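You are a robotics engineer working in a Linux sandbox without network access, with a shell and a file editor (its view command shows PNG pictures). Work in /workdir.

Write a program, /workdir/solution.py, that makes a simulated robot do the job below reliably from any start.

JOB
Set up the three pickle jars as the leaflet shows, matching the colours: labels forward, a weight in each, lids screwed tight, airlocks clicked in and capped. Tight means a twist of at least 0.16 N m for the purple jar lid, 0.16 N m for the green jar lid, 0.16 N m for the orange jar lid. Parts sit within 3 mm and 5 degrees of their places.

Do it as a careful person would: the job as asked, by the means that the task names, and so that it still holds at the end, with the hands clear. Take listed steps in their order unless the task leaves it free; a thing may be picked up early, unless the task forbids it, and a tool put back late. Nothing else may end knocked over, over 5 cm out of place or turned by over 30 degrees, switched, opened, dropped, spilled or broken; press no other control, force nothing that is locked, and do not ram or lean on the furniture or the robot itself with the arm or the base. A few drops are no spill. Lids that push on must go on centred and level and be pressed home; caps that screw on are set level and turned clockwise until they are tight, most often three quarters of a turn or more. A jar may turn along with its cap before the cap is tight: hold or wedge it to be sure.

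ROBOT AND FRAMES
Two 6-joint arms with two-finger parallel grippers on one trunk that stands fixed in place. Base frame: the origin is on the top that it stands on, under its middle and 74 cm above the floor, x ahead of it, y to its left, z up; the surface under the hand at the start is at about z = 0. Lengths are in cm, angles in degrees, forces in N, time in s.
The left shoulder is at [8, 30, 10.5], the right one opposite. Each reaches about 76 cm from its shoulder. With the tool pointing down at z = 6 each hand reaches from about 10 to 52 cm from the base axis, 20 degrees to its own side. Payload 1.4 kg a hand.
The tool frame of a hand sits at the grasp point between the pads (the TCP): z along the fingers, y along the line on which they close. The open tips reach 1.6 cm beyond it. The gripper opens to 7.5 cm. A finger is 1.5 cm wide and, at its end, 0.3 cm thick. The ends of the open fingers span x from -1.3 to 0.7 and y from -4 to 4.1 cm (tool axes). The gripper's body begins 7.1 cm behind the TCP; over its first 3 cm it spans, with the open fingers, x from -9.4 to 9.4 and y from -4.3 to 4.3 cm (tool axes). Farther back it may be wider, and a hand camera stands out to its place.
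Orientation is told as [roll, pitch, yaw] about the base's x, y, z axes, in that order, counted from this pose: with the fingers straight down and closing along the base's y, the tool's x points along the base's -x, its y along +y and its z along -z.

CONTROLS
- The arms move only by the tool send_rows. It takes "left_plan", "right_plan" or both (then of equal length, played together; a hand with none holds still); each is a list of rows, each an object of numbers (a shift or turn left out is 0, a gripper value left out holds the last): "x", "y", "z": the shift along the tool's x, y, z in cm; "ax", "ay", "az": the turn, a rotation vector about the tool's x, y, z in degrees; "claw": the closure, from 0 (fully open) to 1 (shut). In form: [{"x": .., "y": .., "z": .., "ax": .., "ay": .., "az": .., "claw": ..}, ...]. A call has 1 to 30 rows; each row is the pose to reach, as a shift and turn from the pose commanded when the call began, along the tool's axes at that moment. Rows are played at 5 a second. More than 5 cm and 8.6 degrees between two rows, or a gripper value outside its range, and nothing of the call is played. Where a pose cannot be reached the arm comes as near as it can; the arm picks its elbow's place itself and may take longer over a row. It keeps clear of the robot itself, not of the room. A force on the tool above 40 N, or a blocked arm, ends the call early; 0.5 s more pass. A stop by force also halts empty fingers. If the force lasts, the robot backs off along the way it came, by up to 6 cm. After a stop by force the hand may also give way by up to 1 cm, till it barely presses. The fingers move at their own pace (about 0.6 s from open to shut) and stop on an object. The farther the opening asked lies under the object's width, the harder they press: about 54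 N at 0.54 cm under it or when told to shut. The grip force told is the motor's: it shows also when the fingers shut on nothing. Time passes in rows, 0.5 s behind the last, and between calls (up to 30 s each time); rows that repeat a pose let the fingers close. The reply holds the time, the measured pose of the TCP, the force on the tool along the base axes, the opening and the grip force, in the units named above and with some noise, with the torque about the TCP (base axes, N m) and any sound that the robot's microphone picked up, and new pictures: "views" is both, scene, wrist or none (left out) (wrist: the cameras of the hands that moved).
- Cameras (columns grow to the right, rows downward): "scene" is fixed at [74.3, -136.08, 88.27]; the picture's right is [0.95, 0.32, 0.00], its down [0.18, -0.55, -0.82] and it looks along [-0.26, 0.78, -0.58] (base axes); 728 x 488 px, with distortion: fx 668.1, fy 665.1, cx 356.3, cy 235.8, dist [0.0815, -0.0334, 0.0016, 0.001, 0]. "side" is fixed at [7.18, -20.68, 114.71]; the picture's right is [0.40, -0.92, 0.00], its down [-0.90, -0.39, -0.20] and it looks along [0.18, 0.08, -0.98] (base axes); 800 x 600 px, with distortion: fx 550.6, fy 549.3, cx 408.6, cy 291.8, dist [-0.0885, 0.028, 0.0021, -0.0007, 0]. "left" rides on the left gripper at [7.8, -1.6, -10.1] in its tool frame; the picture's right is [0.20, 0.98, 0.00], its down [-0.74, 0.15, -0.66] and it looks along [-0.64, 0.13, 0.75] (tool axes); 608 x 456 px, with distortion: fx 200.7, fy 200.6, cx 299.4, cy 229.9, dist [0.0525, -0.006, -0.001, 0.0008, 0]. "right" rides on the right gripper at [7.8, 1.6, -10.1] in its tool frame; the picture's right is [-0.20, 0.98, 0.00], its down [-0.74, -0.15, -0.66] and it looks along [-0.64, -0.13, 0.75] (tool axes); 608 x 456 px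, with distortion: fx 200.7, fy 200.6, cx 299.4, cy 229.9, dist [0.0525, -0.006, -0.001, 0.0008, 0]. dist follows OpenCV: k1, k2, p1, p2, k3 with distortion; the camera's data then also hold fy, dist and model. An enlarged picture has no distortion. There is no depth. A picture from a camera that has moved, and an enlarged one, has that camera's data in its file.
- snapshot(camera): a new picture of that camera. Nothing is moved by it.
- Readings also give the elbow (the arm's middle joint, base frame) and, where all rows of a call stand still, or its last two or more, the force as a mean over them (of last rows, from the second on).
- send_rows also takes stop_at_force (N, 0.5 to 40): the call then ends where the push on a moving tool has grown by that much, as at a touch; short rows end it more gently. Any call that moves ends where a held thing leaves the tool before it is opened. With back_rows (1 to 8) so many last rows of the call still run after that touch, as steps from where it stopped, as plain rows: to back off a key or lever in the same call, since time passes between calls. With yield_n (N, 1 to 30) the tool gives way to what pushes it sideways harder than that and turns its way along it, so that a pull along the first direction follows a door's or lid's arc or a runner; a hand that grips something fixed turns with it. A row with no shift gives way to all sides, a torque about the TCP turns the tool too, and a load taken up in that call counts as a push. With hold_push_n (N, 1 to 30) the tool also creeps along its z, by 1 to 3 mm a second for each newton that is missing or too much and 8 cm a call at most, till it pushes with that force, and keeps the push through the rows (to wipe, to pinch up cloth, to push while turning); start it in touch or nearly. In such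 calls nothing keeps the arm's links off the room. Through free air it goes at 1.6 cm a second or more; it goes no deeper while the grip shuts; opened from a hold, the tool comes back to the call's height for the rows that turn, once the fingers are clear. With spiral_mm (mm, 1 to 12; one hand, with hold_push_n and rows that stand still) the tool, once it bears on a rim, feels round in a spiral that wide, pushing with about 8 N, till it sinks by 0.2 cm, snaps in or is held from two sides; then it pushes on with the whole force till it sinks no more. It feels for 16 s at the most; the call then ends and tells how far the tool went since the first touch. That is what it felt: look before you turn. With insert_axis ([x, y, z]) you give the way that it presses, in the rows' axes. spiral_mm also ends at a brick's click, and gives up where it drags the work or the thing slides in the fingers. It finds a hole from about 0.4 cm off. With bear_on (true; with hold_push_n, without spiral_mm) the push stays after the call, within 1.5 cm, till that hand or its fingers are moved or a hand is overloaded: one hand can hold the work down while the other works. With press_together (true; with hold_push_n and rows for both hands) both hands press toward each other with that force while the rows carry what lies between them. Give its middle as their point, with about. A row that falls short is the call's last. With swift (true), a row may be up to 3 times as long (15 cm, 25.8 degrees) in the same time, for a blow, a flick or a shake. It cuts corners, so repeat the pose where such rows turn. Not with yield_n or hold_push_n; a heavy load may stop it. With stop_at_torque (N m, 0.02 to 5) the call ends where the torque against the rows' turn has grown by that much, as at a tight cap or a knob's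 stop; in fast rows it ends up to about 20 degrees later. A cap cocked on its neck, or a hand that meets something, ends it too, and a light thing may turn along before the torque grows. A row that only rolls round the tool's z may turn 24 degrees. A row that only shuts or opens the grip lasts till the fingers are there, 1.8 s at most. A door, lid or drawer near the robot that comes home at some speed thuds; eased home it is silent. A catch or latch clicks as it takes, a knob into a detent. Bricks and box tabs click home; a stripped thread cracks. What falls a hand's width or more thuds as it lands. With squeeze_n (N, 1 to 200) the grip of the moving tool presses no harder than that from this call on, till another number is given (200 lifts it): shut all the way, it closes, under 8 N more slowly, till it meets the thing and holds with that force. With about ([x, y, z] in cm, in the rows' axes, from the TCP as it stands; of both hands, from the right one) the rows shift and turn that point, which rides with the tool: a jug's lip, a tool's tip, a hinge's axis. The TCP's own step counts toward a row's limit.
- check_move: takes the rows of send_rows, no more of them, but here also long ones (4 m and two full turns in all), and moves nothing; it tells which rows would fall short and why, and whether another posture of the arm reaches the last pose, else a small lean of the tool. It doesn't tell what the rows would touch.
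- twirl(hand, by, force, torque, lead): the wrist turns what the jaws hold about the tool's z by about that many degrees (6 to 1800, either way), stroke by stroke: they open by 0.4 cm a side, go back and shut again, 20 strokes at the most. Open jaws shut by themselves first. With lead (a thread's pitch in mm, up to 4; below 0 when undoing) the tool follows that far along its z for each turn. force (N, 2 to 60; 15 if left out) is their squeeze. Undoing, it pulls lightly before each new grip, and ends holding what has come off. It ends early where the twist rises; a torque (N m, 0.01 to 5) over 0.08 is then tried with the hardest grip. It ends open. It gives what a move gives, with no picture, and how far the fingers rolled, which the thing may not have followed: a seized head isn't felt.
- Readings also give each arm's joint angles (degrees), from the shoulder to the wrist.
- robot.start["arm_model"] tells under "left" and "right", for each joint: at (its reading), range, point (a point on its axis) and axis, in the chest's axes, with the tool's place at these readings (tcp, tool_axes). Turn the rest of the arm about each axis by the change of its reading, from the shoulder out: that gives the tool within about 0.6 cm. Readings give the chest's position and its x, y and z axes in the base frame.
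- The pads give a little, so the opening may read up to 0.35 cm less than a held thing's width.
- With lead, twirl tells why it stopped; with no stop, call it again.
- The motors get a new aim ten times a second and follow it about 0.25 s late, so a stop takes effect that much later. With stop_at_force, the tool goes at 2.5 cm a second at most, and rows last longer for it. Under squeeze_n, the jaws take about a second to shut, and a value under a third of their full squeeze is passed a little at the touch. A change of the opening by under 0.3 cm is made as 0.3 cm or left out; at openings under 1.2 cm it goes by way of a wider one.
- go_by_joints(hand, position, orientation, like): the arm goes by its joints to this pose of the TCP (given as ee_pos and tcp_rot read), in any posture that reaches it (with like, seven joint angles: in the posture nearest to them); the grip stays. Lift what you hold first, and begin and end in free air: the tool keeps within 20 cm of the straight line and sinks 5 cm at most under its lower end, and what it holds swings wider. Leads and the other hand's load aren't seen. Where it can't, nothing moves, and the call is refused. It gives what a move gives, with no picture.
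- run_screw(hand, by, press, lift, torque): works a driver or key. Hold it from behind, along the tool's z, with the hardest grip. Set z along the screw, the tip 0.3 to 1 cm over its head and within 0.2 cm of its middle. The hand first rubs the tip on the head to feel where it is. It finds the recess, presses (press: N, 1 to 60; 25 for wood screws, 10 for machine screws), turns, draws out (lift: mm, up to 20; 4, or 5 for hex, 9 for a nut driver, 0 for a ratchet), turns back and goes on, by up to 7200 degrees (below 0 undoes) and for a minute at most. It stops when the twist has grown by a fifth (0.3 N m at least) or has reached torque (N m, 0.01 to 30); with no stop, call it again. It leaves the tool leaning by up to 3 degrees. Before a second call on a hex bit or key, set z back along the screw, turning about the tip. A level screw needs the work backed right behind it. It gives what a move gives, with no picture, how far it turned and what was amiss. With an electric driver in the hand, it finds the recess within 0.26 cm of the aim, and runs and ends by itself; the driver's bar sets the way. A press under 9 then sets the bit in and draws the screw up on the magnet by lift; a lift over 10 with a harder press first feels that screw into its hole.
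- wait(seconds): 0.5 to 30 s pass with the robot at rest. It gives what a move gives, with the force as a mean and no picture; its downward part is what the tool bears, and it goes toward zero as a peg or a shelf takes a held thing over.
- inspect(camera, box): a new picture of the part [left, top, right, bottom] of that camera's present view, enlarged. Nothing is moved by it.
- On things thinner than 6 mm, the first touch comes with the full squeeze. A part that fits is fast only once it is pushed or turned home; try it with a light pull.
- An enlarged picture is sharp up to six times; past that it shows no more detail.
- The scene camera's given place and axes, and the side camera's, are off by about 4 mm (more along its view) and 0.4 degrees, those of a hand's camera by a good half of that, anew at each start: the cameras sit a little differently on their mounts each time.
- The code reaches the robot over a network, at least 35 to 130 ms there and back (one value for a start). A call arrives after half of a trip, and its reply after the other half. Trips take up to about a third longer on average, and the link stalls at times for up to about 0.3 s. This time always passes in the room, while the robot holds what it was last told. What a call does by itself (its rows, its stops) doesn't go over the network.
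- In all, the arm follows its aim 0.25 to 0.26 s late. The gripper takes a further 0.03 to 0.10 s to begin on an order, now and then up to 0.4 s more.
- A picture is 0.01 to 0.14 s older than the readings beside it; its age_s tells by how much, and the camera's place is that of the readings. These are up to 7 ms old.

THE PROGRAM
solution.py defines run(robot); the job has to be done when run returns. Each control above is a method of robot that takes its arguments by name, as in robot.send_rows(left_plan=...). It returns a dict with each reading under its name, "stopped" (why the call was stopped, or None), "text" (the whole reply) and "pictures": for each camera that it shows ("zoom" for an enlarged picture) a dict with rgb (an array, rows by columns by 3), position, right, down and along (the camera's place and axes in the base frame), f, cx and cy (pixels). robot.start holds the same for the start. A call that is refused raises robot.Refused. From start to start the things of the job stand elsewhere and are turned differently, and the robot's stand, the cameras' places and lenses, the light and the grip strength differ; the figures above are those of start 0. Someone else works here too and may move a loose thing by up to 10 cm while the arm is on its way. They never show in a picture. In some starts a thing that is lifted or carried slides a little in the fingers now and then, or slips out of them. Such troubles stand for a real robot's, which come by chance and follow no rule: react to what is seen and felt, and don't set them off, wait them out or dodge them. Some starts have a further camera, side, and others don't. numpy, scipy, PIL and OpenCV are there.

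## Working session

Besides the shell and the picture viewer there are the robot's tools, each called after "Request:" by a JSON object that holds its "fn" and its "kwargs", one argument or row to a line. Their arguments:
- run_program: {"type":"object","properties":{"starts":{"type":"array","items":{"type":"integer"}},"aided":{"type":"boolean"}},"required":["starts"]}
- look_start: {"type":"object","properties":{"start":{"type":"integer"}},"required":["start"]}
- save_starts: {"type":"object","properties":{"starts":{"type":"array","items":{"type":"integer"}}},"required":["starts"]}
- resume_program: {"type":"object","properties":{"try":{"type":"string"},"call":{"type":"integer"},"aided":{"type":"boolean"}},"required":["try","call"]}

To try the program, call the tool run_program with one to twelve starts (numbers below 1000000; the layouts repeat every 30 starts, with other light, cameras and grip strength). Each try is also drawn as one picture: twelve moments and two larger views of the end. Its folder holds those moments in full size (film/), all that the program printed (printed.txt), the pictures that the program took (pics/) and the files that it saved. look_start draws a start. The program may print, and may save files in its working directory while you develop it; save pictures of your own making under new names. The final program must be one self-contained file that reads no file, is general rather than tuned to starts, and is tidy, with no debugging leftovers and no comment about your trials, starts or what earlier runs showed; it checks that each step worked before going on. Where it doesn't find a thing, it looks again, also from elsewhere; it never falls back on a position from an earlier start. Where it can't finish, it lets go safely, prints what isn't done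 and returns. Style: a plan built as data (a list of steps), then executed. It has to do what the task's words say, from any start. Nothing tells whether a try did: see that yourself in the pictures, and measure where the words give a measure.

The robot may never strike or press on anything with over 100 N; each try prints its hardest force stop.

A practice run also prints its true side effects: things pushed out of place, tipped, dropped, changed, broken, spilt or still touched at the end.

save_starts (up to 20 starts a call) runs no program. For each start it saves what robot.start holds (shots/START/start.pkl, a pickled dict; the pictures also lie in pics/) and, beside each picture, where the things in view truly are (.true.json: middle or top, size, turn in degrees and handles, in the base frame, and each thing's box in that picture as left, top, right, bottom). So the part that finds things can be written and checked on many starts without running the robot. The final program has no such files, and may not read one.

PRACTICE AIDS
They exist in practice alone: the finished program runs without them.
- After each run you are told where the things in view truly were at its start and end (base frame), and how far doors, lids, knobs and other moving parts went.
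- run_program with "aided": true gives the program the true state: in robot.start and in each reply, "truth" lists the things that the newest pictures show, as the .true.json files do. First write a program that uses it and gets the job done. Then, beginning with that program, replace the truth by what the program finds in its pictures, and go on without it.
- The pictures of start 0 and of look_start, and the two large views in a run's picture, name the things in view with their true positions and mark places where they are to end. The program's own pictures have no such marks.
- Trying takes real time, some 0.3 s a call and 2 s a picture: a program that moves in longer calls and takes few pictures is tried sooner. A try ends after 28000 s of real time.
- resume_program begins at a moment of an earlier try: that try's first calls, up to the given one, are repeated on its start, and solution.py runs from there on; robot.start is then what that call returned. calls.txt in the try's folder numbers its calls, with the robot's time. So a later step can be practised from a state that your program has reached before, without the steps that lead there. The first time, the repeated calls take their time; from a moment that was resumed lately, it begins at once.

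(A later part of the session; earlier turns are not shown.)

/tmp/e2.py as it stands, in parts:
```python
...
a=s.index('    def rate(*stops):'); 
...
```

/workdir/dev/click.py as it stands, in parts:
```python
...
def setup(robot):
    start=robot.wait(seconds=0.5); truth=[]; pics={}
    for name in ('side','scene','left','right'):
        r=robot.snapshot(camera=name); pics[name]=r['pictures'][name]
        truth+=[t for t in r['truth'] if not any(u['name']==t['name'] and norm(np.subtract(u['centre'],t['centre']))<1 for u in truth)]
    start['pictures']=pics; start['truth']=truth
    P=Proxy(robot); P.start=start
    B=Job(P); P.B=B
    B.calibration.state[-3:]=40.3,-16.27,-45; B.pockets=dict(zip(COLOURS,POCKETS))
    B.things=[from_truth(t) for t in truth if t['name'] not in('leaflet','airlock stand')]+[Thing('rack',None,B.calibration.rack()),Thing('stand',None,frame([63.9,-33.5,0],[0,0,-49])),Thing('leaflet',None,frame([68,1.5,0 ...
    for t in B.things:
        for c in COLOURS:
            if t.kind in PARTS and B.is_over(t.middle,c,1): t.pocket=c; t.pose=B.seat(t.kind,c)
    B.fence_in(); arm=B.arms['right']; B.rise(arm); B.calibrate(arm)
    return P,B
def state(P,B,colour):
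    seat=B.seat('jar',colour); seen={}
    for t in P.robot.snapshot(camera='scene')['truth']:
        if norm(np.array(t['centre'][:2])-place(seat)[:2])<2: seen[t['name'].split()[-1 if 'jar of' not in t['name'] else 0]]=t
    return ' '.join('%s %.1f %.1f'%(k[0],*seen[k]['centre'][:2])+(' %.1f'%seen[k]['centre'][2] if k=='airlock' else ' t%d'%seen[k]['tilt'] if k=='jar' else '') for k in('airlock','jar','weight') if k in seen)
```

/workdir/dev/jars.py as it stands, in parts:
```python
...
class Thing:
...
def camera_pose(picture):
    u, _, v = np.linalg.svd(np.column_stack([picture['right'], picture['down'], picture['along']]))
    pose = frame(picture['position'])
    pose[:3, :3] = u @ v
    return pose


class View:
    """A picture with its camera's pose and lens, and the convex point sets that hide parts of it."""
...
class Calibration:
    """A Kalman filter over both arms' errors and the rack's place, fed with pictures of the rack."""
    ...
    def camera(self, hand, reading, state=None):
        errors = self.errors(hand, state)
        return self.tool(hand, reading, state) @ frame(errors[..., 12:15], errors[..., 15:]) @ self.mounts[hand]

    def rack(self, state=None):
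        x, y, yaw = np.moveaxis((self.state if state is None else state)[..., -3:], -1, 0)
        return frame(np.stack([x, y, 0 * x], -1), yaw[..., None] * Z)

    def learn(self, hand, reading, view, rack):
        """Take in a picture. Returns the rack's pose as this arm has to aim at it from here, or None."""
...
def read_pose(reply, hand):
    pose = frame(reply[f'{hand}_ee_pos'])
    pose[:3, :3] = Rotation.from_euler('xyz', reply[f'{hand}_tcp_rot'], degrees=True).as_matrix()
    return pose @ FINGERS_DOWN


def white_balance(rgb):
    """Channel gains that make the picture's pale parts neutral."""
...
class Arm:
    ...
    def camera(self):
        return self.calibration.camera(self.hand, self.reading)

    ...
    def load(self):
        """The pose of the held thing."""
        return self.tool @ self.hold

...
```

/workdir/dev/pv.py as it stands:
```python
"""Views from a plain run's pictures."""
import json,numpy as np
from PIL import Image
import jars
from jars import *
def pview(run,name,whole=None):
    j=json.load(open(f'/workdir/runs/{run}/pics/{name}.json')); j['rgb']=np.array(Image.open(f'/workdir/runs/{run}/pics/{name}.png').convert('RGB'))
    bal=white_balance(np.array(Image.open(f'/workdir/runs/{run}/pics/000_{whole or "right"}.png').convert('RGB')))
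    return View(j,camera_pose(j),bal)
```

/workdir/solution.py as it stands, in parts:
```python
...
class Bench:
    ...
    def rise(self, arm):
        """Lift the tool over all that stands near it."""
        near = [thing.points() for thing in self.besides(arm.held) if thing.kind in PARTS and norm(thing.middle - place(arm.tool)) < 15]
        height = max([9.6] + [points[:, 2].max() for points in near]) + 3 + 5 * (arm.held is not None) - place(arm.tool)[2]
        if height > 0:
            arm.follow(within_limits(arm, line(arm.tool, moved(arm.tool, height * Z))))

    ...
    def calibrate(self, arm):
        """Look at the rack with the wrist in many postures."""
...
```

```bash
cd /workdir && ls runs | tail -8 && ls runs/050*/ runs/050*/pics | head -60 && cat runs/050*/printed.txt | tail -20 && cat src/d_vision.py
```

```text
047_start207
047_start208
047_start209
047_start210
047_start211
048_start200
049_start200
050_start200
runs/050_start200/:
calls.txt
film
film.png
log.txt
pics
printed.txt
solution.py

runs/050_start200/pics:
1145_zoom.json
1145_zoom.png
1147_side.json
1147_side.png
1148_scene.json
1148_scene.png
1149_left.json
1149_left.png
1150_right.json
1150_right.png
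1152_right.json
1152_right.png
1154_right.json
1154_right.png
1156_right.json
1156_right.png
1159_right.json
1159_right.png
1161_right.json
1161_right.png
1164_right.json
1164_right.png
1167_right.json
1167_right.png
1169_right.json
1169_right.png
Traceback (most recent call last):
  File "solution.py", line 4, in run
    P,B=setup(robot); colour='green'; airlock=B.fitted('airlock',colour); opening=4.5
        ~~~~~^^^^^^^
  File "/workdir/dev/click.py", line 18, in setup
    B.fence_in(); arm=B.arms['right']; B.rise(arm); B.calibrate(arm)
                                                    ~~~~~~~~~~~^^^^^
  File "/workdir/dev/jars.py", line 1594, in calibrate
    raise Trouble(f'the {arm.hand} hand camera does not make out the rack')
jars.Trouble: the right hand camera does not make out the rack
# ---------------------------------------------------------------- measuring in pictures

# Each colour's hues (where they begin, are sure, and end) and the saturation at which it is sure.
HUES = {'purple': ((270, 288, 346, 360), 0.42), 'green': ((48, 62, 132, 150), 0.42),
        'orange': ((12, 20, 31, 38), 0.5), 'wood': ((24, 32, 48, 58), 0.33)}
ON_TOP = ('top', 'dark', 'bright', 'hollow')  # the looks of pieces that show from above only


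def saturation(rgb):
    return np.ptp(rgb, axis=-1) / (rgb.max(-1) + 12)


def tint(rgb, colour, faint=False):
    """How surely (0 to 1) the pixels have this colour, which is faint behind glass."""
    hues, sure = HUES[colour]
    hue = cv2.cvtColor(np.float32(rgb), cv2.COLOR_RGB2HSV)[..., 0] if rgb.size else rgb[..., 0]
    strength = np.interp(saturation(rgb), (0.04, 0.16, sure), (0, 0.7, 1)) if faint else ramp(saturation(rgb), 0.14, sure)
    return np.float32(np.interp(hue, hues, (0, 1, 1, 0)) * strength)


def edge_likeness(look, colour, inner, outer):
    """How well (0 to 1) the colours inside and outside an edge suit a piece with this look."""
    light = (inner.sum(-1) + 20) / (outer.sum(-1) + 20)
    if look in ('paint', 'pickles', 'wood'):
        colour = 'wood' if look == 'wood' else colour
        return ramp(tint(inner, colour) - tint(outer, colour), 0.12, 0.5)
    if look in ('plastic', 'thin plastic'):
        as_vivid = ramp(np.ptp(outer, axis=-1) / (np.ptp(inner, axis=-1) + 1), 0.5, 0.85)
        return ramp(tint(inner, colour) - tint(outer, colour) * as_vivid, 0.12, 0.5) * (1 if look == 'plastic' else 0.5)
    if look == 'dark':
        return tint(outer, colour) * ramp(light, 0.87, 0.6)
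    if look == 'hollow':
        return 0.5 * tint(outer, 'wood') * ramp(light, 0.92, 0.7)
    if look == 'cavity':
        return ramp(light, 0.95, 0.8) * (tint(outer, colour) if colour else ramp(saturation(outer), 0.35, 0.2))
    if look == 'glass':
        return 0.6 - 0.5 * tint(inner, colour) * ramp(tint(outer, colour), 0.6, 0.2)
    if look == 'label':
        return ramp((inner.min(-1) + 10) / (outer.min(-1) + 10), 1.2, 1.6) * ramp(saturation(outer) - saturation(inner), 0.04, 0.16)
    if look == 'top':
        return tint(inner, colour) * ramp(light, 1.05, 1.2)
    if look == 'bright':
        return ramp(saturation(inner), 0.35, 0.2) * ramp(light, 1.02, 1.15)
    return ramp(saturation(inner), 0.5, 0.35)


def camera_pose(picture):
    u, _, v = np.linalg.svd(np.column_stack([picture['right'], picture['down'], picture['along']]))
    pose = frame(picture['position'])
    pose[:3, :3] = u @ v
    return pose


class View:
    """A picture with its camera's pose and lens, and the convex point sets that hide parts of it."""

    def __init__(self, picture, pose, balance, screens=()):
        self.image = cv2.GaussianBlur(picture['rgb'].astype(np.float32), (0, 0), 0.7) * np.float32(balance)
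        self.size = np.array(self.image.shape[1::-1])
        self.focal = np.array([picture['f'], picture.get('fy', picture['f'])])
        self.centre = np.array([picture['cx'], picture['cy']])
        self.lens = picture.get('dist', (0, 0, 0, 0))[:4]
        self.pose = pose
        self.screens = list(screens)

    def depth(self, points):
        return (points - place(self.pose)) @ self.pose[:3, 2]

    def flat(self, points):
        local = to_local(self.pose, points)
        return local[..., :2] / np.maximum(local[..., 2:], 0.05)

    def pixel(self, points):
        x, y = np.moveaxis(self.flat(points), -1, 0)
        k1, k2, p1, p2 = self.lens
        r2 = np.minimum(x * x + y * y, 4)
        scale = 1 + k1 * r2 + k2 * r2 * r2
        bent = [x * scale + 2 * p1 * x * y + p2 * (r2 + 2 * x * x), y * scale + p1 * (r2 + 2 * y * y) + 2 * p2 * x * y]
        return np.stack(bent, -1) * self.focal + self.centre

    def shows(self, pixels, margin=3):
        return ((pixels >= margin) & (pixels <= self.size - 1 - margin)).all(-1)

    def sample(self, pixels, image=None):
        image = self.image if image is None else image
        where = pixels.astype(np.float32).reshape(len(pixels), -1, 2)
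        values = cv2.remap(image, where, None, cv2.INTER_LINEAR, borderMode=cv2.BORDER_REPLICATE)
        return values.reshape(pixels.shape[:-1] + image.shape[2:])

    def offset(self, seen, due):
        """The level shift from a point to the line of sight of another."""
        to_seen, to_due = seen - place(self.pose), due - place(self.pose)
        return to_seen * to_due[2] / to_seen[2] - to_due

    def hull(self, points):
        """The points that make the outline of a convex set, in order."""
        points = points[self.depth(points) > 0.8]
        if len(points) < 3:
            return points[:0]
        return points[cv2.convexHull(self.flat(points).astype(np.float32), returnPoints=False)[:, 0]]

    def covers(self, hull, points, margin):
        """Which points appear inside an outline, or within a margin (as an angle in radians) of it."""
        if len(hull) < 3:
            return np.zeros(len(points), bool)
        corners = self.flat(hull)
        outward = unit(np.roll(corners, -1, 0) - corners)[:, ::-1] * [1, -1]
        return (self.flat(points) @ outward.T - (corners * outward).sum(1) < margin).all(1)

    def hides(self, points, margin=0.012):
        hidden = np.zeros(len(points), bool)
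        for screen in self.screens:
            covered = self.covers(self.hull(screen), points, margin)
            if covered.any():
                walls = ConvexHull(screen).equations
                outward = walls[(points @ walls[:, :3].T + walls[:, 3]).argmax(1), :3]
                hidden |= covered & ((outward * unit(place(self.pose) - points)).sum(1) < 0.25)
        return hidden


def turned_away(piece, eye):
    """Whether a piece that shows from one side only has its back to the eye."""
    points, look = piece
    middle = points.mean(0)
    if look == 'label':
        return unit(eye - middle) @ unit(middle * [1, 1, 0]) < 0.3
    return look in ON_TOP and eye[2] < points[:, 2].min() + 1 or look == 'cavity' and eye[2] > -2


def outline(view, shape, pose):
    """The outline of a shape: its points in sight, their tangents and pieces, and what share of all they are."""
    hulls = [view.hull(apply(pose, points)) for points, _ in shape.pieces]
    spacing = max(0.06, 2.5 * norm(place(pose) - place(view.pose)) / view.focal[0])
    parts, eye = [np.zeros((0, 7))], to_local(pose, place(view.pose))
    for index, hull in enumerate(hulls):
        if len(hull) < 3 or turned_away(shape.pieces[index], eye):
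            continue
        sides = np.roll(hull, -1, 0) - hull
        ends = np.cumsum(norm(sides))
        along = np.arange(spacing / 2, ends[-1], spacing * (0.4 if shape.pieces[index][1] == 'label' else 1))
        side = np.searchsorted(ends, along)
        tangents = unit(sides[side])
        points = hull[side] + sides[side] - tangents * (ends[side] - along)[:, None]
        keep = np.ones(len(points), bool)
        for other, (_, look) in enumerate(shape.pieces):
            if other != index and look == shape.pieces[index][1] and look not in ('hollow', 'label'):
                keep &= ~view.covers(hulls[other], points, -0.001)
        parts.append(np.c_[points, tangents, np.full(len(points), index)][keep])
    edges = np.vstack(parts)
    seen = view.shows(view.pixel(edges[:, :3])) & ~view.hides(edges[:, :3])
    return edges[seen, :3], edges[seen, 3:6], edges[seen, 6], seen.sum() / max(len(seen), 1)


def edges_across(view, thing, pixels, outward, pieces, reach):
    """The offsets and scores of the edges that lie on short lines across an outline."""
    steps = np.arange(-reach - 4, reach + 5)
    lines = pixels[:, None] + steps[:, None] * outward[:, None]
    along = outward[:, None, ::-1] * [1.5, -1.5]
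    colours = sum(view.sample(lines + k * along) for k in (-1, 0, 1)) / 3
    slope = norm(colours[:, 2:] - colours[:, :-2]) * 160 / (colours[:, 1:-1].max(-1) + 40)
    before, peak, after = slope[:, 2:-4], slope[:, 3:-3], slope[:, 4:-2]
    inner, outer = (colours[:, 1:-7] + colours[:, 2:-6]) / 2, (colours[:, 6:-2] + colours[:, 7:-1]) / 2
    sharpness = peak - np.minimum(slope[:, :-6], slope[:, 6:])
    scores = ramp(np.minimum(sharpness, 3 * sharpness - peak), 3, 14) * (peak > before) * (peak >= after)
    scores *= view.shows(lines[:, 4:-4])
    for index, (_, look) in enumerate(thing.shape.pieces):
        own = pieces == index
        scores[own] *= edge_likeness(look, thing.colour, inner[own], outer[own])
    offsets = steps[4:-4] + 0.5 * (before - after) / np.minimum(before - 2 * peak + after, -1e-6)
    return np.where(scores > 0, offsets, 0), scores.astype(float)


def consensus(offsets, scores, slopes, amounts, blur, draws=600):
    """Of many changes that put a few outline points on edges, the one that puts the most of them there."""
    count, reach = slopes.shape[1], offsets.shape[1] // 2
    if not scores.any():
        return -amounts
    drawn = np.random.default_rng(0).choice(scores.size, (draws, count + 1), p=scores.ravel() / scores.sum())
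    chosen = slopes[drawn // scores.shape[1]] / blur
    stiffness = np.swapaxes(chosen, 1, 2) @ chosen + np.eye(count)
    pull = np.einsum('dpc,dp->dc', chosen, offsets.ravel()[drawn] / blur) - amounts
    changes = np.vstack([np.zeros(count), np.linalg.solve(stiffness, pull[..., None])[..., 0]])
    steps = np.arange(-reach, reach + 1)
    support = np.minimum(scores @ np.exp(-0.5 * ((steps[:, None] - steps) / blur) ** 2), 1)
    expected = np.rint(changes @ slopes.T).astype(int)
    found = support[np.arange(len(slopes)), np.clip(expected, -reach, reach) + reach] * (np.abs(expected) <= reach)
    return changes[(found.mean(1) - 0.003 * np.square(amounts + changes).sum(1)).argmax()]


@dataclass
class Fit:
    pose: np.ndarray
    quality: float  # the share of the visible outline that lies on a suitable edge
    in_sight: float  # the share of the outline that is visible
    by_piece: list  # the quality of each piece's outline
    amounts: np.ndarray
    covariance: np.ndarray


def fit(view, thing, start, freedom, reaches=(20, 10, 5, 3)):
    """Move a thing from a start pose until its outline lies on the picture's edges.

    The columns of freedom are the shifts and turns (in the start's axes) that are one standard deviation.
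    """
    count = freedom.shape[1]

    def pose_at(amounts):
        step = amounts @ freedom.T
        return start @ frame(step[..., :3], step[..., 3:])

    amounts, weights, stiffness = np.zeros(count), np.zeros(1), np.eye(count)
    for reach in reaches:
        pose = pose_at(amounts)
        points, tangents, pieces, in_sight = outline(view, thing.shape, pose)
        if len(points) < 12:
            return Fit(start, 0.0, 0.0, [0.0] * len(thing.shape.pieces), np.zeros(count), np.eye(count))
        pixels = view.pixel(points)
        outward = unit(view.pixel(points + 0.01 * tangents) - pixels)[:, ::-1] * [1, -1]
        offsets, scores = edges_across(view, thing, pixels, outward, pieces, reach)
        nudged = apply(pose_at(amounts + 1e-3 * np.eye(count)), to_local(pose, points))
        slopes = ((view.pixel(nudged) - pixels) * outward).sum(-1).T / 1e-3
        change = consensus(offsets, scores, slopes, amounts, max(reach / 9, 1.0))
        for blur in np.repeat(np.geomspace(max(reach / 6, 1.5), max(reach / 12, 0.8), 3), 2):
            misses = offsets - (slopes @ change)[:, None]
            pulls = scores * np.exp(-0.5 * (misses / blur) ** 2)
            total = pulls.sum(1)
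            weights = total / (total + 0.05)
            weighted = slopes.T * weights / (4 * blur * blur)
            stiffness = weighted @ slopes + np.eye(count)
            change += np.linalg.solve(stiffness, weighted @ ((pulls * misses).sum(1) / (total + 1e-9)) - amounts - change)
        amounts = amounts + change
    by_piece = [weights[pieces == index].sum() / max((pieces == index).sum(), 1) for index in range(len(thing.shape.pieces))]
    due = np.array([look != 'label' for _, look in thing.shape.pieces])[pieces.astype(int)]
    return Fit(pose_at(amounts), weights.sum() / max(due.sum(), 12), in_sight, by_piece, amounts, np.linalg.inv(stiffness))


def freedom(pose, about, axes, shifts, turns):
    """Freedom for a fit: spreads of shifts along the given axes, and of turns round them at a point."""
    axes, lever = pose[:3, :3].T @ axes, to_local(pose, about)
    turning = axes * turns
    return np.block([[axes * shifts, np.radians(np.cross(lever, turning.T).T)], [np.zeros((3, 3)), turning]])


class Calibration:
    """A Kalman filter over both arms' errors and the rack's place, fed with pictures of the rack."""

    def __init__(self, mounts):
        self.mounts = mounts
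        self.state = np.zeros(2 * len(ERROR_SPREAD) + 3)
        self.covariance = np.diag(np.square(2 * ERROR_SPREAD + [1.5, 1.5, 3.0]))

    def errors(self, hand, state=None):
        first = len(ERROR_SPREAD) * (hand == 'right')
        return (self.state if state is None else state)[..., first:first + len(ERROR_SPREAD)]

    def shift(self, hand, state=None):
        """What makes up for the errors in the working posture, where the TCP truly is where it reads."""
        posture = np.array([0, 25, 72.5, 82.5, 0, 0])
        return place(forward(hand, posture) - forward(hand, posture + joint_errors(posture, self.errors(hand, state))))

    def tool(self, hand, reading, state=None):
        """Where the tool truly is when it reads so."""
        joints = backward(hand, reading)
        return moved(forward(hand, joints + joint_errors(joints, self.errors(hand, state))), self.shift(hand, state))

    def joints(self, hand, tool, straightest=ELBOW_BEND):
        """The joint readings at which the tool truly is there."""
        joints = backward(hand, moved(tool, -self.shift(hand)), straightest)
        return joints - joint_errors(joints, self.errors(hand))

    def camera(self, hand, reading, state=None):
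        errors = self.errors(hand, state)
        return self.tool(hand, reading, state) @ frame(errors[..., 12:15], errors[..., 15:]) @ self.mounts[hand]

    def rack(self, state=None):
        x, y, yaw = np.moveaxis((self.state if state is None else state)[..., -3:], -1, 0)
        return frame(np.stack([x, y, 0 * x], -1), yaw[..., None] * Z)

    def learn(self, hand, reading, view, rack):
        """Take in a picture. Returns the rack's pose as this arm has to aim at it from here, or None."""
        states = self.state + 1e-3 * np.vstack([np.zeros(len(self.state)), np.eye(len(self.state))])
        seen = np.linalg.inv(self.camera(hand, reading, states)) @ self.rack(states)
        slopes = between(seen[0], seen[1:]).T / 1e-3
        start = view.pose @ seen[0]
        play = freedom(start, place(view.pose), np.eye(3), [0.06] * 3, [0.2] * 3)
        spread = np.linalg.cholesky(slopes @ self.covariance @ slopes.T + play @ play.T)
        pixels = 2.5 * view.focal[0] * math.sqrt(np.square(spread[:3]).sum()) / norm(place(seen[0]))
        found = fit(view, rack, start, spread, search_reaches(pixels))
        if found.quality < 0.45 or found.in_sight < 0.12:
            return None
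        gain = self.covariance @ slopes.T @ np.linalg.inv(spread).T
        self.state = self.state + gain @ found.amounts
        self.covariance = self.covariance + gain @ (found.covariance - np.eye(6)) @ gain.T
        return self.camera(hand, reading) @ np.linalg.inv(view.pose) @ found.pose


def search_reaches(pixels):
    """Ever shorter search lines for a fit whose start may be so many pixels off."""
    return [reach for reach in (48, 32, 20, 20, 10, 10) if reach < 1.6 * pixels] + [6, 4, 3]
```

```bash
cd /workdir && cat dev/harness.py && cat src/c_things.py
```

```text
import sys, os, time, pickle, numpy as np, cv2
sys.path.insert(0,'/workdir/dev')
import jars as J, dbg
from PIL import Image
np.set_printoptions(precision=2,suppress=True,linewidth=220)
cv2.setNumThreads(1)
NAMES={'jar of cabbage':('jar','purple'),'jar of beans':('jar','green'),'jar of carrots':('jar','orange'),'pickle weight':('weight',None),'airlock cap':('cap',None),'leaflet':('leaflet',None),'airlock stand':('stand',None)}
for c in J.COLOURS: NAMES[c+' jar lid']=('lid',c); NAMES[c+' airlock']=('airlock',c)
def from_truth(t):
    k,c=NAMES[t['name']]; x,y,z=t['centre']
    if k=='airlock':
        T=J.frame([x,y,z],t['yaw']*J.Z)@J.spin(J.Y,t['tilt'])@J.spin(J.Z,180)@J.frame(-3.35*J.Z)
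    else: T=J.frame([x,y,t['foot_top_z'][0]],t['yaw']*J.Z)
    return J.Thing(k,c,T)
CAP=2400
class Capped(Exception): pass
class Proxy:
    def __init__(s,robot,n=0):
        s.robot=robot; s.start=robot.start; s.Refused=robot.Refused; s.n=n; s.truth=robot.start.get('truth') or []; s.log=open('log.txt','a'); s.last=None; s.last_t=0; s.B=None; s.all=list(s.truth)
    def say(s,*a):
        print(f'[{s.n}]',*a,file=s.log,flush=True)
    def __getattr__(s,name):
        f=getattr(s.robot,name)
        def call(**kw):
            if s.n>=CAP: raise Capped
            r=f(**kw); s.n+=1; s.last=r; s.last_t=r.get('t',s.last_t)
            if r.get('pictures') and r.get('truth'): s.watch(r['truth'])
            if r.get('pictures') and r.get('truth'): s.truth=r['truth']; s.all=s.truth+[t for t in s.all if not any(u['name']==t['name'] and (np.linalg.norm(np.subtract(u['centre'],t['centre']))<1 or t['name'] not in('pickle weight','airlock cap')) for u in s.truth)]
            extra=[l for l in r['text'].split('\n') if l and not l.startswith(('t:','left_','right_','chest','right joints allow','left joints allow','truth'))]
            if name not in('snapshot','inspect'):
                h='left' if 'left_plan' in kw or kw.get('hand')=='left' else 'right'
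                o={k:(v if not k.endswith('plan') else len(v)) for k,v in kw.items()}
                s.say(name,o,'t',r.get('t'),'pos',r.get(h+'_ee_pos'),'F',r.get(h+'_mean force') or r.get(h+'_contact_force'),'T',r.get(h+'_ft_torque'),'w',r.get(h+'_grip_width'),r.get(h+'_finger_force'),*(['STOP',r['stopped']] if r['stopped'] else []),*extra)
            return r
        return call
    def watch(s,truth):
        for t in truth:
            c=[u for u in s.all if u['name']==t['name']]
            if not c or 'centre' not in t: continue
            u=min(c,key=lambda u:np.linalg.norm(np.subtract(u['centre'],t['centre'])))
            d=np.linalg.norm(np.subtract(u['centre'],t['centre']))
            held=[a.held for a in getattr(s.B,'arms',{}).values() if a.held]
            if (d>0.05 or abs(u.get('tilt',0)-t.get('tilt',0))>1 or abs(J.wrapped(u['yaw']-t['yaw']))>2) and not any(NAMES.get(t['name'])==(h.kind,h.colour) and np.linalg.norm(h.middle[:2]-t['centre'][:2])<3 for h in held):
                s.say('   ~',t['name'],u['centre'],'->',t['centre'],'yaw',u['yaw'],t['yaw'],'tilt',t.get('tilt'))
    def true(s,thing):
        c=[t for t in s.truth if NAMES.get(t['name'])==(thing.kind,thing.colour)]
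        if not c: return None
        return min(c,key=lambda t:np.linalg.norm(np.array(t['centre'])-thing.middle))
def hook(P,save_views=True):
    of=J.fit
    os.makedirs('fits',exist_ok=True); cnt=[0]
    def fit(view,thing,start,freedom,reaches=(20,10,5,3)):
        f=of(view,thing,start,freedom,reaches)
        t=P.true(thing); cnt[0]+=1
        mid=J.place(f.pose)+f.pose[:3,2]*{'jar':4.7,'weight':1.225}.get(thing.kind,thing.shape.middle)
        P.say('  fit',thing,'q %.2f'%f.quality,'vis %.2f'%f.in_sight,'moved',J.between(start,f.pose),'at',mid,'lean %.1f'%J.lean(f.pose),*(['err',mid-t['centre'],'tilt',t['tilt'],'yaw',t['yaw'],'%.1f'%J.bearing(f.pose[:3,2 if thing.kind=='airlock' else 0])] if t else []))
        if save_views:
            im=dbg.draw(view,thing,start,k=1,col=(255,0,0)); im=dbg.draw(view,thing,f.pose,im,k=1)
            Image.fromarray(im).save(f'fits/{P.n:04d}_{cnt[0]:03d}_{thing.kind}.jpg',quality=90)
            v=J.View.__new__(J.View); v.__dict__.update(view.__dict__); v.image=np.clip(view.image,0,255).round().astype(np.uint8)
            pickle.dump((v,thing,start,freedom,reaches,t),open(f'fits/{P.n:04d}_{cnt[0]:03d}_{thing.kind}.pkl','wb'))
        return f
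    J.fit=fit
def link(B,P):
    B.robot=P
    if P: P.B=B
    for a in [*B.arms.values(),*getattr(B,'cameras',[])]: a.robot=P
def checkpoint(P,B,name,extra=None):
    link(B,None); pickle.dump((P.n,B,extra),open(f'cp_{name}.pkl','wb')); link(B,P)
    P.say('CHECKPOINT',name)
def restore(robot,path):
    n,B,extra=pickle.load(open(path,'rb')); P=Proxy(robot,n); link(B,P)
    return P,B,extra
def trace(P,cls,names):
    for name in names:
        def wrap(f,name):
            def g(s,*a,**k):
                def short(x):
                    if isinstance(x,J.Thing): return f'{x}@{x.middle}'
                    if isinstance(x,J.Arm): return x.hand
                    if isinstance(x,J.FixedCamera): return x.name
                    if isinstance(x,np.ndarray) and x.shape==(4,4): return str(J.place(x))
                    if isinstance(x,J.Move): return f'Move({x.arm.hand} cost {x.cost:.1f} {"final" if x.final else "via"} to {J.place(x.end)} tilts {180-J.lean(x.tools)})'
                    if isinstance(x,J.Drag): return f'Drag({x.arm.hand} cost {x.cost:.1f} gain {x.gain} tilt {180-J.lean(x.hook):.0f})'
                    if isinstance(x,np.ndarray): return f'arr{x.shape}' if x.size>3 else str(x)
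                    if isinstance(x,list): return str([short(y) for y in x])
                    return str(x)
                P.say('==',name,*map(short,a))
                try: return f(s,*a,**k)
                except J.Trouble as e: P.say('!!',name,e); raise
            g.__name__=name
            return g
        setattr(cls,name,wrap(getattr(cls,name),name))
# ---------------------------------------------------------------- the things

COLOURS = ('purple', 'green', 'orange')
PARTS = ('jar', 'weight', 'lid', 'airlock', 'cap')
ROUND = ('weight', 'lid', 'cap')
POCKETS = (-10.0, 0.0, 10.0)
POCKET_FLOOR, RACK_TOP = 0.8, 2.5


def rings(*cuts):
    """Points on circles (radius, z) about the z axis."""
    around = np.linspace(0, 2 * np.pi, 48, endpoint=False)
    return np.vstack([np.c_[r * np.cos(around), r * np.sin(around), np.full(48, z)] for r, z in cuts])


def slab(xs, ys, zs):
    """Points along the long edges of a box."""
    return grid(np.linspace(*xs, 16), ys, zs)


def rounded_square(half, rounding, zs):
    return np.vstack([rings(*((rounding, z) for z in zs)) + corner
                      for corner in grid((-1, 1), (-1, 1), (0,)) * (half - rounding)])


@dataclass
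class Shape:
    """A kind of thing. Its origin is the middle of its foot (an airlock's tip), with z up when it is fitted."""
    solids: list  # what it fills
    pieces: list  # convex pieces whose outlines show in a picture: (points, how the inside looks)
    middle: float = 0.0  # z of its middle
    grip_z: float = 0.0  # z at which the fingers take it
    grip_width: float = 0.0
    seat: float = 0.0  # z of its origin over the table when it is fitted
    entry: float = 0.0  # how far above its seat it begins to go in
    period: float = 1.0  # the least turn about z after which its outline is the same
    tilts: tuple = (0,)  # the leans at which it can rest on the table, the usual one first


LABEL = grid((-1.85, 1.85), (-2.8,), (3.22, 4.96))  # the white field on a jar's front
FACES = spin(Z, np.arange(0, 360, 90))
BOARD = frame([0, -9.5, 0], [-29, 0, 0])
SHAPES = {
    'jar': Shape([block(2.8, 2.8, 0, 7.2, 0.5), drum(2.8, 0, 7.2), drum(2.55, 7.2, 9.4)],
                 [(rounded_square(2.6, 0.7, (0.3, 6.35)), 'pickles'), (rounded_square(2.8, 0.75, (0, 6.8)), 'glass'),
                  (rings((2.5, 7.6), (2.5, 9.4)), 'glass'), *((label, 'label') for label in apply(FACES, LABEL))],
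                 4.0, 4.8, 5.6, POCKET_FLOOR, 1.7, period=90, tilts=(0, 90)),
    'weight': Shape([drum(1.9, 0, 0.9), drum(0.8, 0.9, 2.45)],
                    [(rings((1.75, 0), (1.9, 0.15), (1.9, 0.75), (1.75, 0.9)), 'pale'),
                     (rings((0.78, 2.0), (0.8, 2.2), (0.62, 2.45)), 'knob')],
                    1.0, 2.0, 1.6, 7.2, 3.0, tilts=(0, 127)),
    'lid': Shape([drum(2.95, 0, 1.8), drum(1.0, 1.8, 2.4)],
                 [(rings((2.94, 0), (2.95, 1.83)), 'paint'), (rings((2.95, 1.83)), 'top'),
                  (rings((0.99, 1.83), (0.97, 2.4)), 'dark'), (rings((2.62, 0)), 'cavity')],
                 1.2, 1.35, 5.8, 8.8, 1.4, tilts=(0, 90, 180)),
    'airlock': Shape([drum(0.45, 0, 0.9), drum(0.9, 0.9, 1.7), drum(1.5, 1.7, 6.7)],
                     [(rings((0.28, 0), (0.42, 0.35), (0.42, 0.72)), 'plastic'), (rings((0.78, 0.9), (0.78, 1.5)), 'plastic'),
                      (rings((0.78, 1.5), (1.48, 2.3), (1.48, 3.1)), 'plastic'), (rings((0.8, 3.1), (0.8, 5.4)), 'plastic'),
                      (rings((1.48, 4.55), (1.48, 4.7)), 'thin plastic'), (rings((1.48, 3.1), (1.48, 6.7)), 'glass')],
                     3.35, 4.2, 2.96, 10.3, 0.9, tilts=(90,)),
    'cap': Shape([drum(1.9, 0, 1.6)],
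                 [(rings((1.88, 0), (1.88, 1.5), (1.8, 1.6)), 'pale'), (rings((1.82, 1.58)), 'bright'),
                  (rings((1.6, 0)), 'cavity')], 0.8, 1.35, 3.76, 15.7, 1.3, tilts=(0, 90, 180)),
    'rack': Shape([block(15, 4.5, 0, RACK_TOP), block(17.5, 1.3, 0, 0.3), block(16.8, 0.5, 0, 0.5)],
                  [(slab((-15, 15), (side * 2.9, side * 4.5), (0, RACK_TOP)), 'wood') for side in (-1, 1)]
                  + [(slab((-14.8, 14.8), (-3, 3), (0, RACK_TOP)), 'wood')]
                  + [(slab((x - 3.08, x + 3.08), (-3.08, 3.08), (RACK_TOP,)), 'hollow') for x in POCKETS],
                  1.2, period=180),
    'stand': Shape([block(9.5, 2.2, 0, 1.8), *(drum(2.2, 0, 1.8).at(frame(x * X)) for x in range(-6, 7, 3))],
                   [(slab((-9.5, 9.5), (-2.2, 2.2), (0, 1.8)), 'wood')], 0.9, 1.35, 4.4, period=180),
    'leaflet': Shape([Solid(BOARD @ frame([0, 5, 15]), np.array([21, 5, 15.5]))],
                     [(apply(BOARD, slab((-21, 21), (0,), (0, 30.4))), 'bright')], 13.0, period=360),
}


@dataclass(eq=False)
class Thing:
    kind: str
    colour: str
    pose: np.ndarray
    pocket: str = None  # the colour of the jar that it has been fitted to
    labels: np.ndarray = field(default_factory=lambda: np.zeros(4))  # the evidence for a label on each of a jar's faces
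    turned: float = 0.0  # how far a lid has been screwed on
    clicked: bool = False

    def __str__(self):
        return f'{self.colour or ""} {self.kind}'.strip()

    @property
    def shape(self):
        return SHAPES[self.kind]

    @property
    def middle(self):
        return place(self.pose) + self.shape.middle * self.pose[:3, 2]

    @property
    def loose(self):
        return self.kind in (*PARTS, 'stand') and not self.pocket

    @property
    def upset(self):
        return self.kind != 'airlock' and lean(self.pose) > 60

    def solids(self, pose=None):
        return [solid.at(self.pose if pose is None else pose) for solid in self.shape.solids]

    def points(self, pose=None):
        return np.vstack([solid.points() for solid in self.solids(pose)])


def stance(kind, tilt):
    """The pose of a thing that leans so on the table, with its middle over the origin."""
    shape = SHAPES[kind]
    pose = spin(Y, -tilt) @ frame(-shape.middle * Z)
    return moved(pose, -min(apply(pose, points)[:, 2].min() for points, _ in shape.pieces) * Z)


def solids_of(things):
    return [solid for thing in things for solid in thing.solids()]
```

```bash
cd /workdir && cat dev/mont.py | head -30; head -40 runs/050_start200/log.txt | cut -c1-220; sed -n 1,175p src/e_finding.py | grep -n "def " ; grep -n "def fit_resting" -A22 src/e_finding.py; grep -n "def survey" -A40 src/i_finder.py
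```

```text
import sys
from PIL import Image, ImageDraw
def mont(files,out,cols=3,w=600):
    ims=[Image.open(f).convert('RGB') for f in files]
    h=max(int(i.height*w/i.width) for i in ims)
    rows=(len(ims)+cols-1)//cols
    W=Image.new('RGB',(cols*w,rows*h))
    for j,(i,f) in enumerate(zip(ims,files)):
        i=i.resize((w,int(i.height*w/i.width)),Image.LANCZOS)
        ImageDraw.Draw(i).text((3,3),f.split('/')[-1],fill=(255,255,0))
        W.paste(i,((j%cols)*w,(j//cols)*h))
    W.save(out)
if __name__=='__main__': mont(sys.argv[4:],sys.argv[1],int(sys.argv[2]),int(sys.argv[3]))
[1] send_rows {'right_plan': 8} t 1780.3 pos [30.87, -19.98, 19.47] F [0.1, -0.3, 0.6] T [0.03, 0.01, 0.0] w 4.55 0.0
[3] send_rows {'right_plan': 8} t 1782.8 pos [32.97, -12.44, 20.82] F [-2.0, -1.4, -1.7] T [0.0, 0.01, 0.02] w 4.55 0.1
[5] send_rows {'right_plan': 12} t 1786.1 pos [28.56, -3.79, 12.74] F [0.0, 1.0, 1.0] T [0.0, 0.0, 0.01] w 4.55 0.0
[7] send_rows {'right_plan': 30} t 1793.0 pos [38.07, -22.04, 20.75] F [1.0, 0.5, 1.9] T [-0.01, 0.02, -0.03] w 4.55 0.1
[8] send_rows {'right_plan': 13} t 1796.4 pos [38.52, -27.2, 9.61] F [-1.5, -0.2, -0.2] T [-0.01, -0.04, 0.05] w 4.55 0.0
[10] send_rows {'right_plan': 11} t 1799.5 pos [32.23, -18.18, 22.26] F [-1.3, -0.5, -2.2] T [0.04, -0.04, 0.04] w 4.55 0.1
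[12] send_rows {'right_plan': 8} t 1802.0 pos [39.21, -26.43, 12.09] F [-0.2, -0.2, 1.0] T [-0.01, 0.06, -0.05] w 4.55 0.0
[13] send_rows {'right_plan': 1} t 1802.9 pos [39.38, -26.01, 11.8] F [-1.8, 0.4, -0.5] T [-0.03, -0.01, -0.04] w 4.55 0.2
[15] send_rows {'right_plan': 8} t 1805.4 pos [37.35, -21.82, 20.96] F [-1.9, -1.3, -1.4] T [0.05, -0.04, 0.01] w 4.55 0.1
[16] send_rows {'right_plan': 1} t 1806.2 pos [37.14, -21.97, 20.83] F [1.9, -0.8, 1.6] T [0.06, 0.03, 0.03] w 4.55 0.1
[18] send_rows {'right_plan': 7} t 1808.5 pos [33.94, -21.03, 16.18] F [1.2, -1.1, 1.3] T [-0.01, 0.04, -0.01] w 4.55 0.1
3:def stances(kind, tilts=None):
11:def probes(kind):
28:def border(half_x, half_y):
34:def likeness(view, thing):
49:def contrasts(view, image, kind, poses, step=1):
51:    def values(points):
57:    def share(values, part):
67:def likely_poses(view, thing, poses, count, apart):
84:def spread(poses, spots):
88:def fit_resting(view, thing, pose, doubt):
100:def best_of(fits):
104:def locate(view, thing, poses, count, apart):
109:def slide(hold, later):
115:def fit_held(view, thing, tool, hold, first_hold):
119:    def fit_from(pose, play, reaches):
129:    def merit(found):
136:def face_colours(view, pose, xs, y, zs):
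145:def note_labels(view, jar, found):
156:def rack_labels(view, pose):
88:def fit_resting(view, thing, pose, doubt):
89-    """Fit a thing that rests within about doubt of a pose."""
90-    middle = place(pose @ frame(thing.shape.middle * Z))
91-    tilt = 2.5 if thing.kind == 'airlock' or lean(pose) > 60 else 4 if lean(pose) > 5 else 1.5 if thing.pocket else 0.05
92-    height = 0.05 if view.depth(middle) > 40 else 0.3
93-    if thing.kind == 'weight' and thing.pocket and lean(pose) < 5:  # else it would be drawn to the rims of the glass
94-        tilt, height = 0.5, 0.1
95-    turn = 0.01 if thing.kind in ROUND and abs(pose[2, 2]) > 0.9 else (6 if thing.kind in PARTS else 2.5) * doubt
96-    leeway = freedom(pose, middle, np.eye(3), [doubt, doubt, height], [tilt, tilt, turn])
97-    return fit(view, thing, pose, leeway, search_reaches(2 * doubt * view.focal[0] / view.depth(middle)))
98-
99-
100-def best_of(fits):
101-    return max(filter(None, fits), key=lambda found: found.quality * found.in_sight ** 0.3, default=None)
102-
103-
104-def locate(view, thing, poses, count, apart):
105-    """The best fit of a thing that begins at one of the likeliest of these poses, or None."""
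106-    return best_of(fit_resting(view, thing, pose, apart / 2) for pose in likely_poses(view, thing, poses, count, apart))
107-
108-
109-def slide(hold, later):
110-    """How far a thing has slid and turned at the pads from one hold to another."""
294:    def survey(self):
295-        """Find the rack and the leaflet, and learn the errors of the right arm and the fixed cameras."""
296-        self.things, self.bounds, self.unseen = [], [], [block(200, 200, 0, 9.6)]
297-        for outward in (None, PARKING, -15, -45):
298-            for arm in self.arms.values() if outward else ():
299-                with contextlib.suppress(Trouble):
300-                    self.park(arm, outward)
301-            if self.seek_large('rack', self.cameras) and any(
302-                    self.seek_large('leaflet', eyes) for eyes in (self.cameras, self.arms.values())):
303-                break
304-        else:
305-            raise Trouble('the rack and the leaflet are not both in sight')
306-        self.fence_in()
307-        self.park(self.arms['left'])
308-        self.calibrate(self.arms['right'])
309-        self.park(self.arms['right'])
310-        for camera in self.cameras:
311-            self.align(camera)
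```

View /workdir/runs/050_start200/pics/1154_right.png

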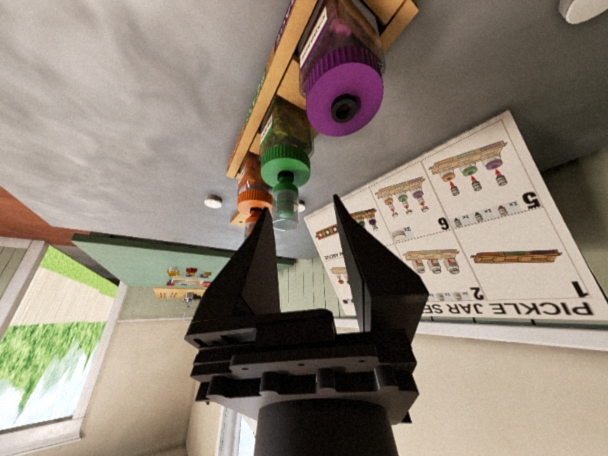

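```bash
cd /workdir && cat dev/ul.py; ls runs/047_start200/pics | grep right.png | head -60 | tr '\n' ' '; cat runs/047_start200/pics/$(ls runs/047_start200/pics | grep right.json | head -1); ls runs/047_start200; sed -n 1078,1100p runs/047_start200/calls.txt | cut -c1-200
```

```text
"""Offset of a weight from its lid's axis in a plain run's picture."""
import sys
from pv import *
def ul(run,name,colour,xy,hand='right',draw=None):
    view=pview(run,name,hand)
    lid=Thing('lid',colour,frame([*xy,8.8]),colour); weight=Thing('weight',None,frame([*xy,7.2]),colour)
    poses=spread(lid.pose[None],grid(np.arange(-2,2.1,.25),np.arange(-2,2.1,.25),(-.6,0,.6)))
    top=locate(view,lid,poses,5,0.5)
    top=best_of(fit_resting(view,lid,moved(frame(place(top.pose)),s),0.3) for s in GROPING[1:])
    view.screens.append(lid.points(top.pose))
    due=frame(place(top.pose)-1.6*Z)
    disc=best_of(fit(view,weight,s,freedom(s,place(s),np.eye(3),[.25,.25,.05],[.3]*3),(10,6,4,3)) for s in moved(due,GROPING[1:]))
    off=view.offset(place(disc.pose),place(due))[:2]; ray=unit((place(due)-place(view.pose))[:2])
    print(name,'lid q %.2f lean %.1f'%(top.quality,lean(top.pose)),'disc q %.2f'%disc.quality,'off',off.round(2),'along %.2f across %.2f'%(off@ray,off@[-ray[1],ray[0]]),'ray',ray.round(2))
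    if draw:
        im=np.clip(view.image,0,255).astype(np.uint8).copy()
        for th,pose,c in((lid,top.pose,(255,255,0)),(weight,due,(0,255,255)),(weight,disc.pose,(255,0,0))):
            view.screens=[lid.points(top.pose)] if th is weight else []
            for p in view.pixel(outline(view,th.shape,pose)[0]): cv2.circle(im,tuple(p.round().astype(int).tolist()),0,c,-1)
        Image.fromarray(im).save(draw)
    return off
if __name__=='__main__':
    for n,h in(('1001_zoom','right'),('1003_zoom','right'),('1114_left','left'),('1169_right','right')):
        ul('047_start200',n,'green',(40.3,-16.3),h,f'/tmp/ul_{n}.png')
000_right.png 008_right.png 011_right.png 013_right.png 016_right.png 018_right.png 021_right.png 023_right.png 026_right.png 032_right.png 088_right.png 092_right.png 1030_right.png 1036_right.png 110_right.png 111_right.png 1164_right.png 1169_right.png 1213_right.png 1218_right.png 1248_right.png 1253_right.png 1289_right.png 1294_right.png 165_right.png 334_right.png 360_right.png 363_right.png 457_right.png 462_right.png 543_right.png 548_right.png 574_right.png 578_right.png 621_right.png 625_right.png 658_right.png 661_right.png 713_right.png 717_right.png 802_right.png 817_right.png 821_right.png 893_right.png 910_right.png 916_right.png {"position": [32.03, -28.13, 23.12], "right": [0.2071, 0.9783, 0.0041], "down": [0.7341, -0.1581, 0.6603], "along": [0.6466, -0.1338, -0.751], "f": 200.7, "cx": 299.4, "cy": 229.9, "fy": 200.6, "dist": [0.0525, -0.006, -0.001, 0.0008, 0], "model": "radial", "age_s": 0.047}calls.txt
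film
film.png
pics
printed.txt
solution.py
1078 1776.3 s inspect
1079 1779.0 s send_rows
1080 1779.8 s send_rows
1081 1780.7 s send_rows
1082 1783.5 s send_rows
1083 1784.7 s send_rows
1084 1786.0 s send_rows
1085 1787.2 s send_rows
1086 1788.4 s send_rows
1087 1789.6 s send_rows
1088 1790.8 s send_rows
1089 1792.1 s send_rows
1090 1793.3 s send_rows
1091 1794.5 s send_rows
1092 1796.8 s send_rows
1093 1798.8 s send_rows
1094 1800.0 s send_rows
1095 1801.2 s send_rows
1096 1801.4 s snapshot
1097 1807.3 s send_rows
1098 1807.5 s inspect
1099 1809.2 s send_rows
1100 1809.3 s inspect
```

```bash
cd /workdir/dev && cat pv.py && cat > recal.py <<'EOF'
"""The calibration of a plain run, rebuilt from its pictures."""
import sys,glob,json,pickle
from harness import *
from jars import *
def pic(run,name):
    p=json.load(open(f'/workdir/runs/{run}/pics/{name}.json')); p['rgb']=np.array(Image.open(f'/workdir/runs/{run}/pics/{name}.png').convert('RGB')); return p
def recal(run,rack0,upto,start):
    C=Calibration({}); C.state[-3:]=rack0; rack=Thing('rack',None,C.rack()); bal={}
    for h in('left','right'):
        p=pic(run,'000_'+h); C.mounts[h]=np.linalg.inv(read_pose(start,h))@camera_pose(start['pictures'][h]); bal[h]=white_balance(p['rgb'])
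    names=sorted((os.path.basename(f)[:-4] for f in glob.glob(f'/workdir/runs/{run}/pics/*.png') if f.endswith(('right.png','left.png'))),key=lambda n:int(n.split('_')[0]))
    for n in names:
        k,h=n.split('_')
        if not 0<int(k)<upto: continue
        p=pic(run,n); reading=camera_pose(p)@np.linalg.inv(C.mounts[h]); v=View(p,C.camera(h,reading),bal[h])
        r=C.learn(h,reading,v,rack); rack.pose=C.rack(); print(n,r is not None,end='; ')
    print(C.state); return C,bal
if __name__=='__main__':
    start=pickle.load(open('/workdir/shots/20/start.pkl','rb'))
    C,bal=recal('047_start200',(40.3,-16.27,-45),560,start)
    pickle.dump((C,bal),open('/workdir/dev/cal200.pkl','wb'))
EOF
time python recal.py
```

```text
"""Views from a plain run's pictures."""
import json,numpy as np
from PIL import Image
import jars
from jars import *
def pview(run,name,whole=None):
    j=json.load(open(f'/workdir/runs/{run}/pics/{name}.json')); j['rgb']=np.array(Image.open(f'/workdir/runs/{run}/pics/{name}.png').convert('RGB'))
    bal=white_balance(np.array(Image.open(f'/workdir/runs/{run}/pics/000_{whole or "right"}.png').convert('RGB')))
    return View(j,camera_pose(j),bal)
008_right True; 011_right True; 013_right True; 016_right True; 018_right True; 021_right True; 023_right True; 026_right True; 032_right True; 088_right True; 092_right True; 110_right True; 111_right True; 165_right False; 334_right False; 360_right True; 363_right True; 386_left True; 388_left True; 390_left True; 392_left True; 395_left True; 399_left True; 401_left True; 403_left True; 457_right True; 462_right True; 543_right False; 548_right False; [  0.1    0.09   0.04   3.21   0.43   1.57  -0.     0.07   0.36   0.41   0.39  -0.17   0.21   0.07   0.06   0.07  -0.06   0.01  -0.43  -0.01   0.13   2.06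  -0.08  -0.57  -0.     0.55   0.22  -0.31  -0.24  -0.08   0.42
  -0.09  -0.19   0.28  -0.16   0.01  40.38 -16.5  -45.53]
real	0m2.394s
user	0m3.638s
sys	0m0.211s
```

```bash
cd /workdir/dev && python - <<'EOF'
s=open('click.py').read()
s=s.replace("B.calibration.state[-3:]=40.3,-16.27,-45; B.pockets","C,bal=pickle.load(open('/workdir/dev/cal200.pkl','rb')); B.calibration.state,B.calibration.covariance=C.state,C.covariance\n    for h,a in B.arms.items(): a.balance=bal[h]; a.calibrated=True\n    B.pockets")
s=s.replace("B.rise(arm); B.calibrate(arm)","print([ (str(t),t.pocket) for t in B.things])")
open('click.py','w').write(s)
EOF
cp probe_click.py ../solution.py
```

```text
(no output)
```

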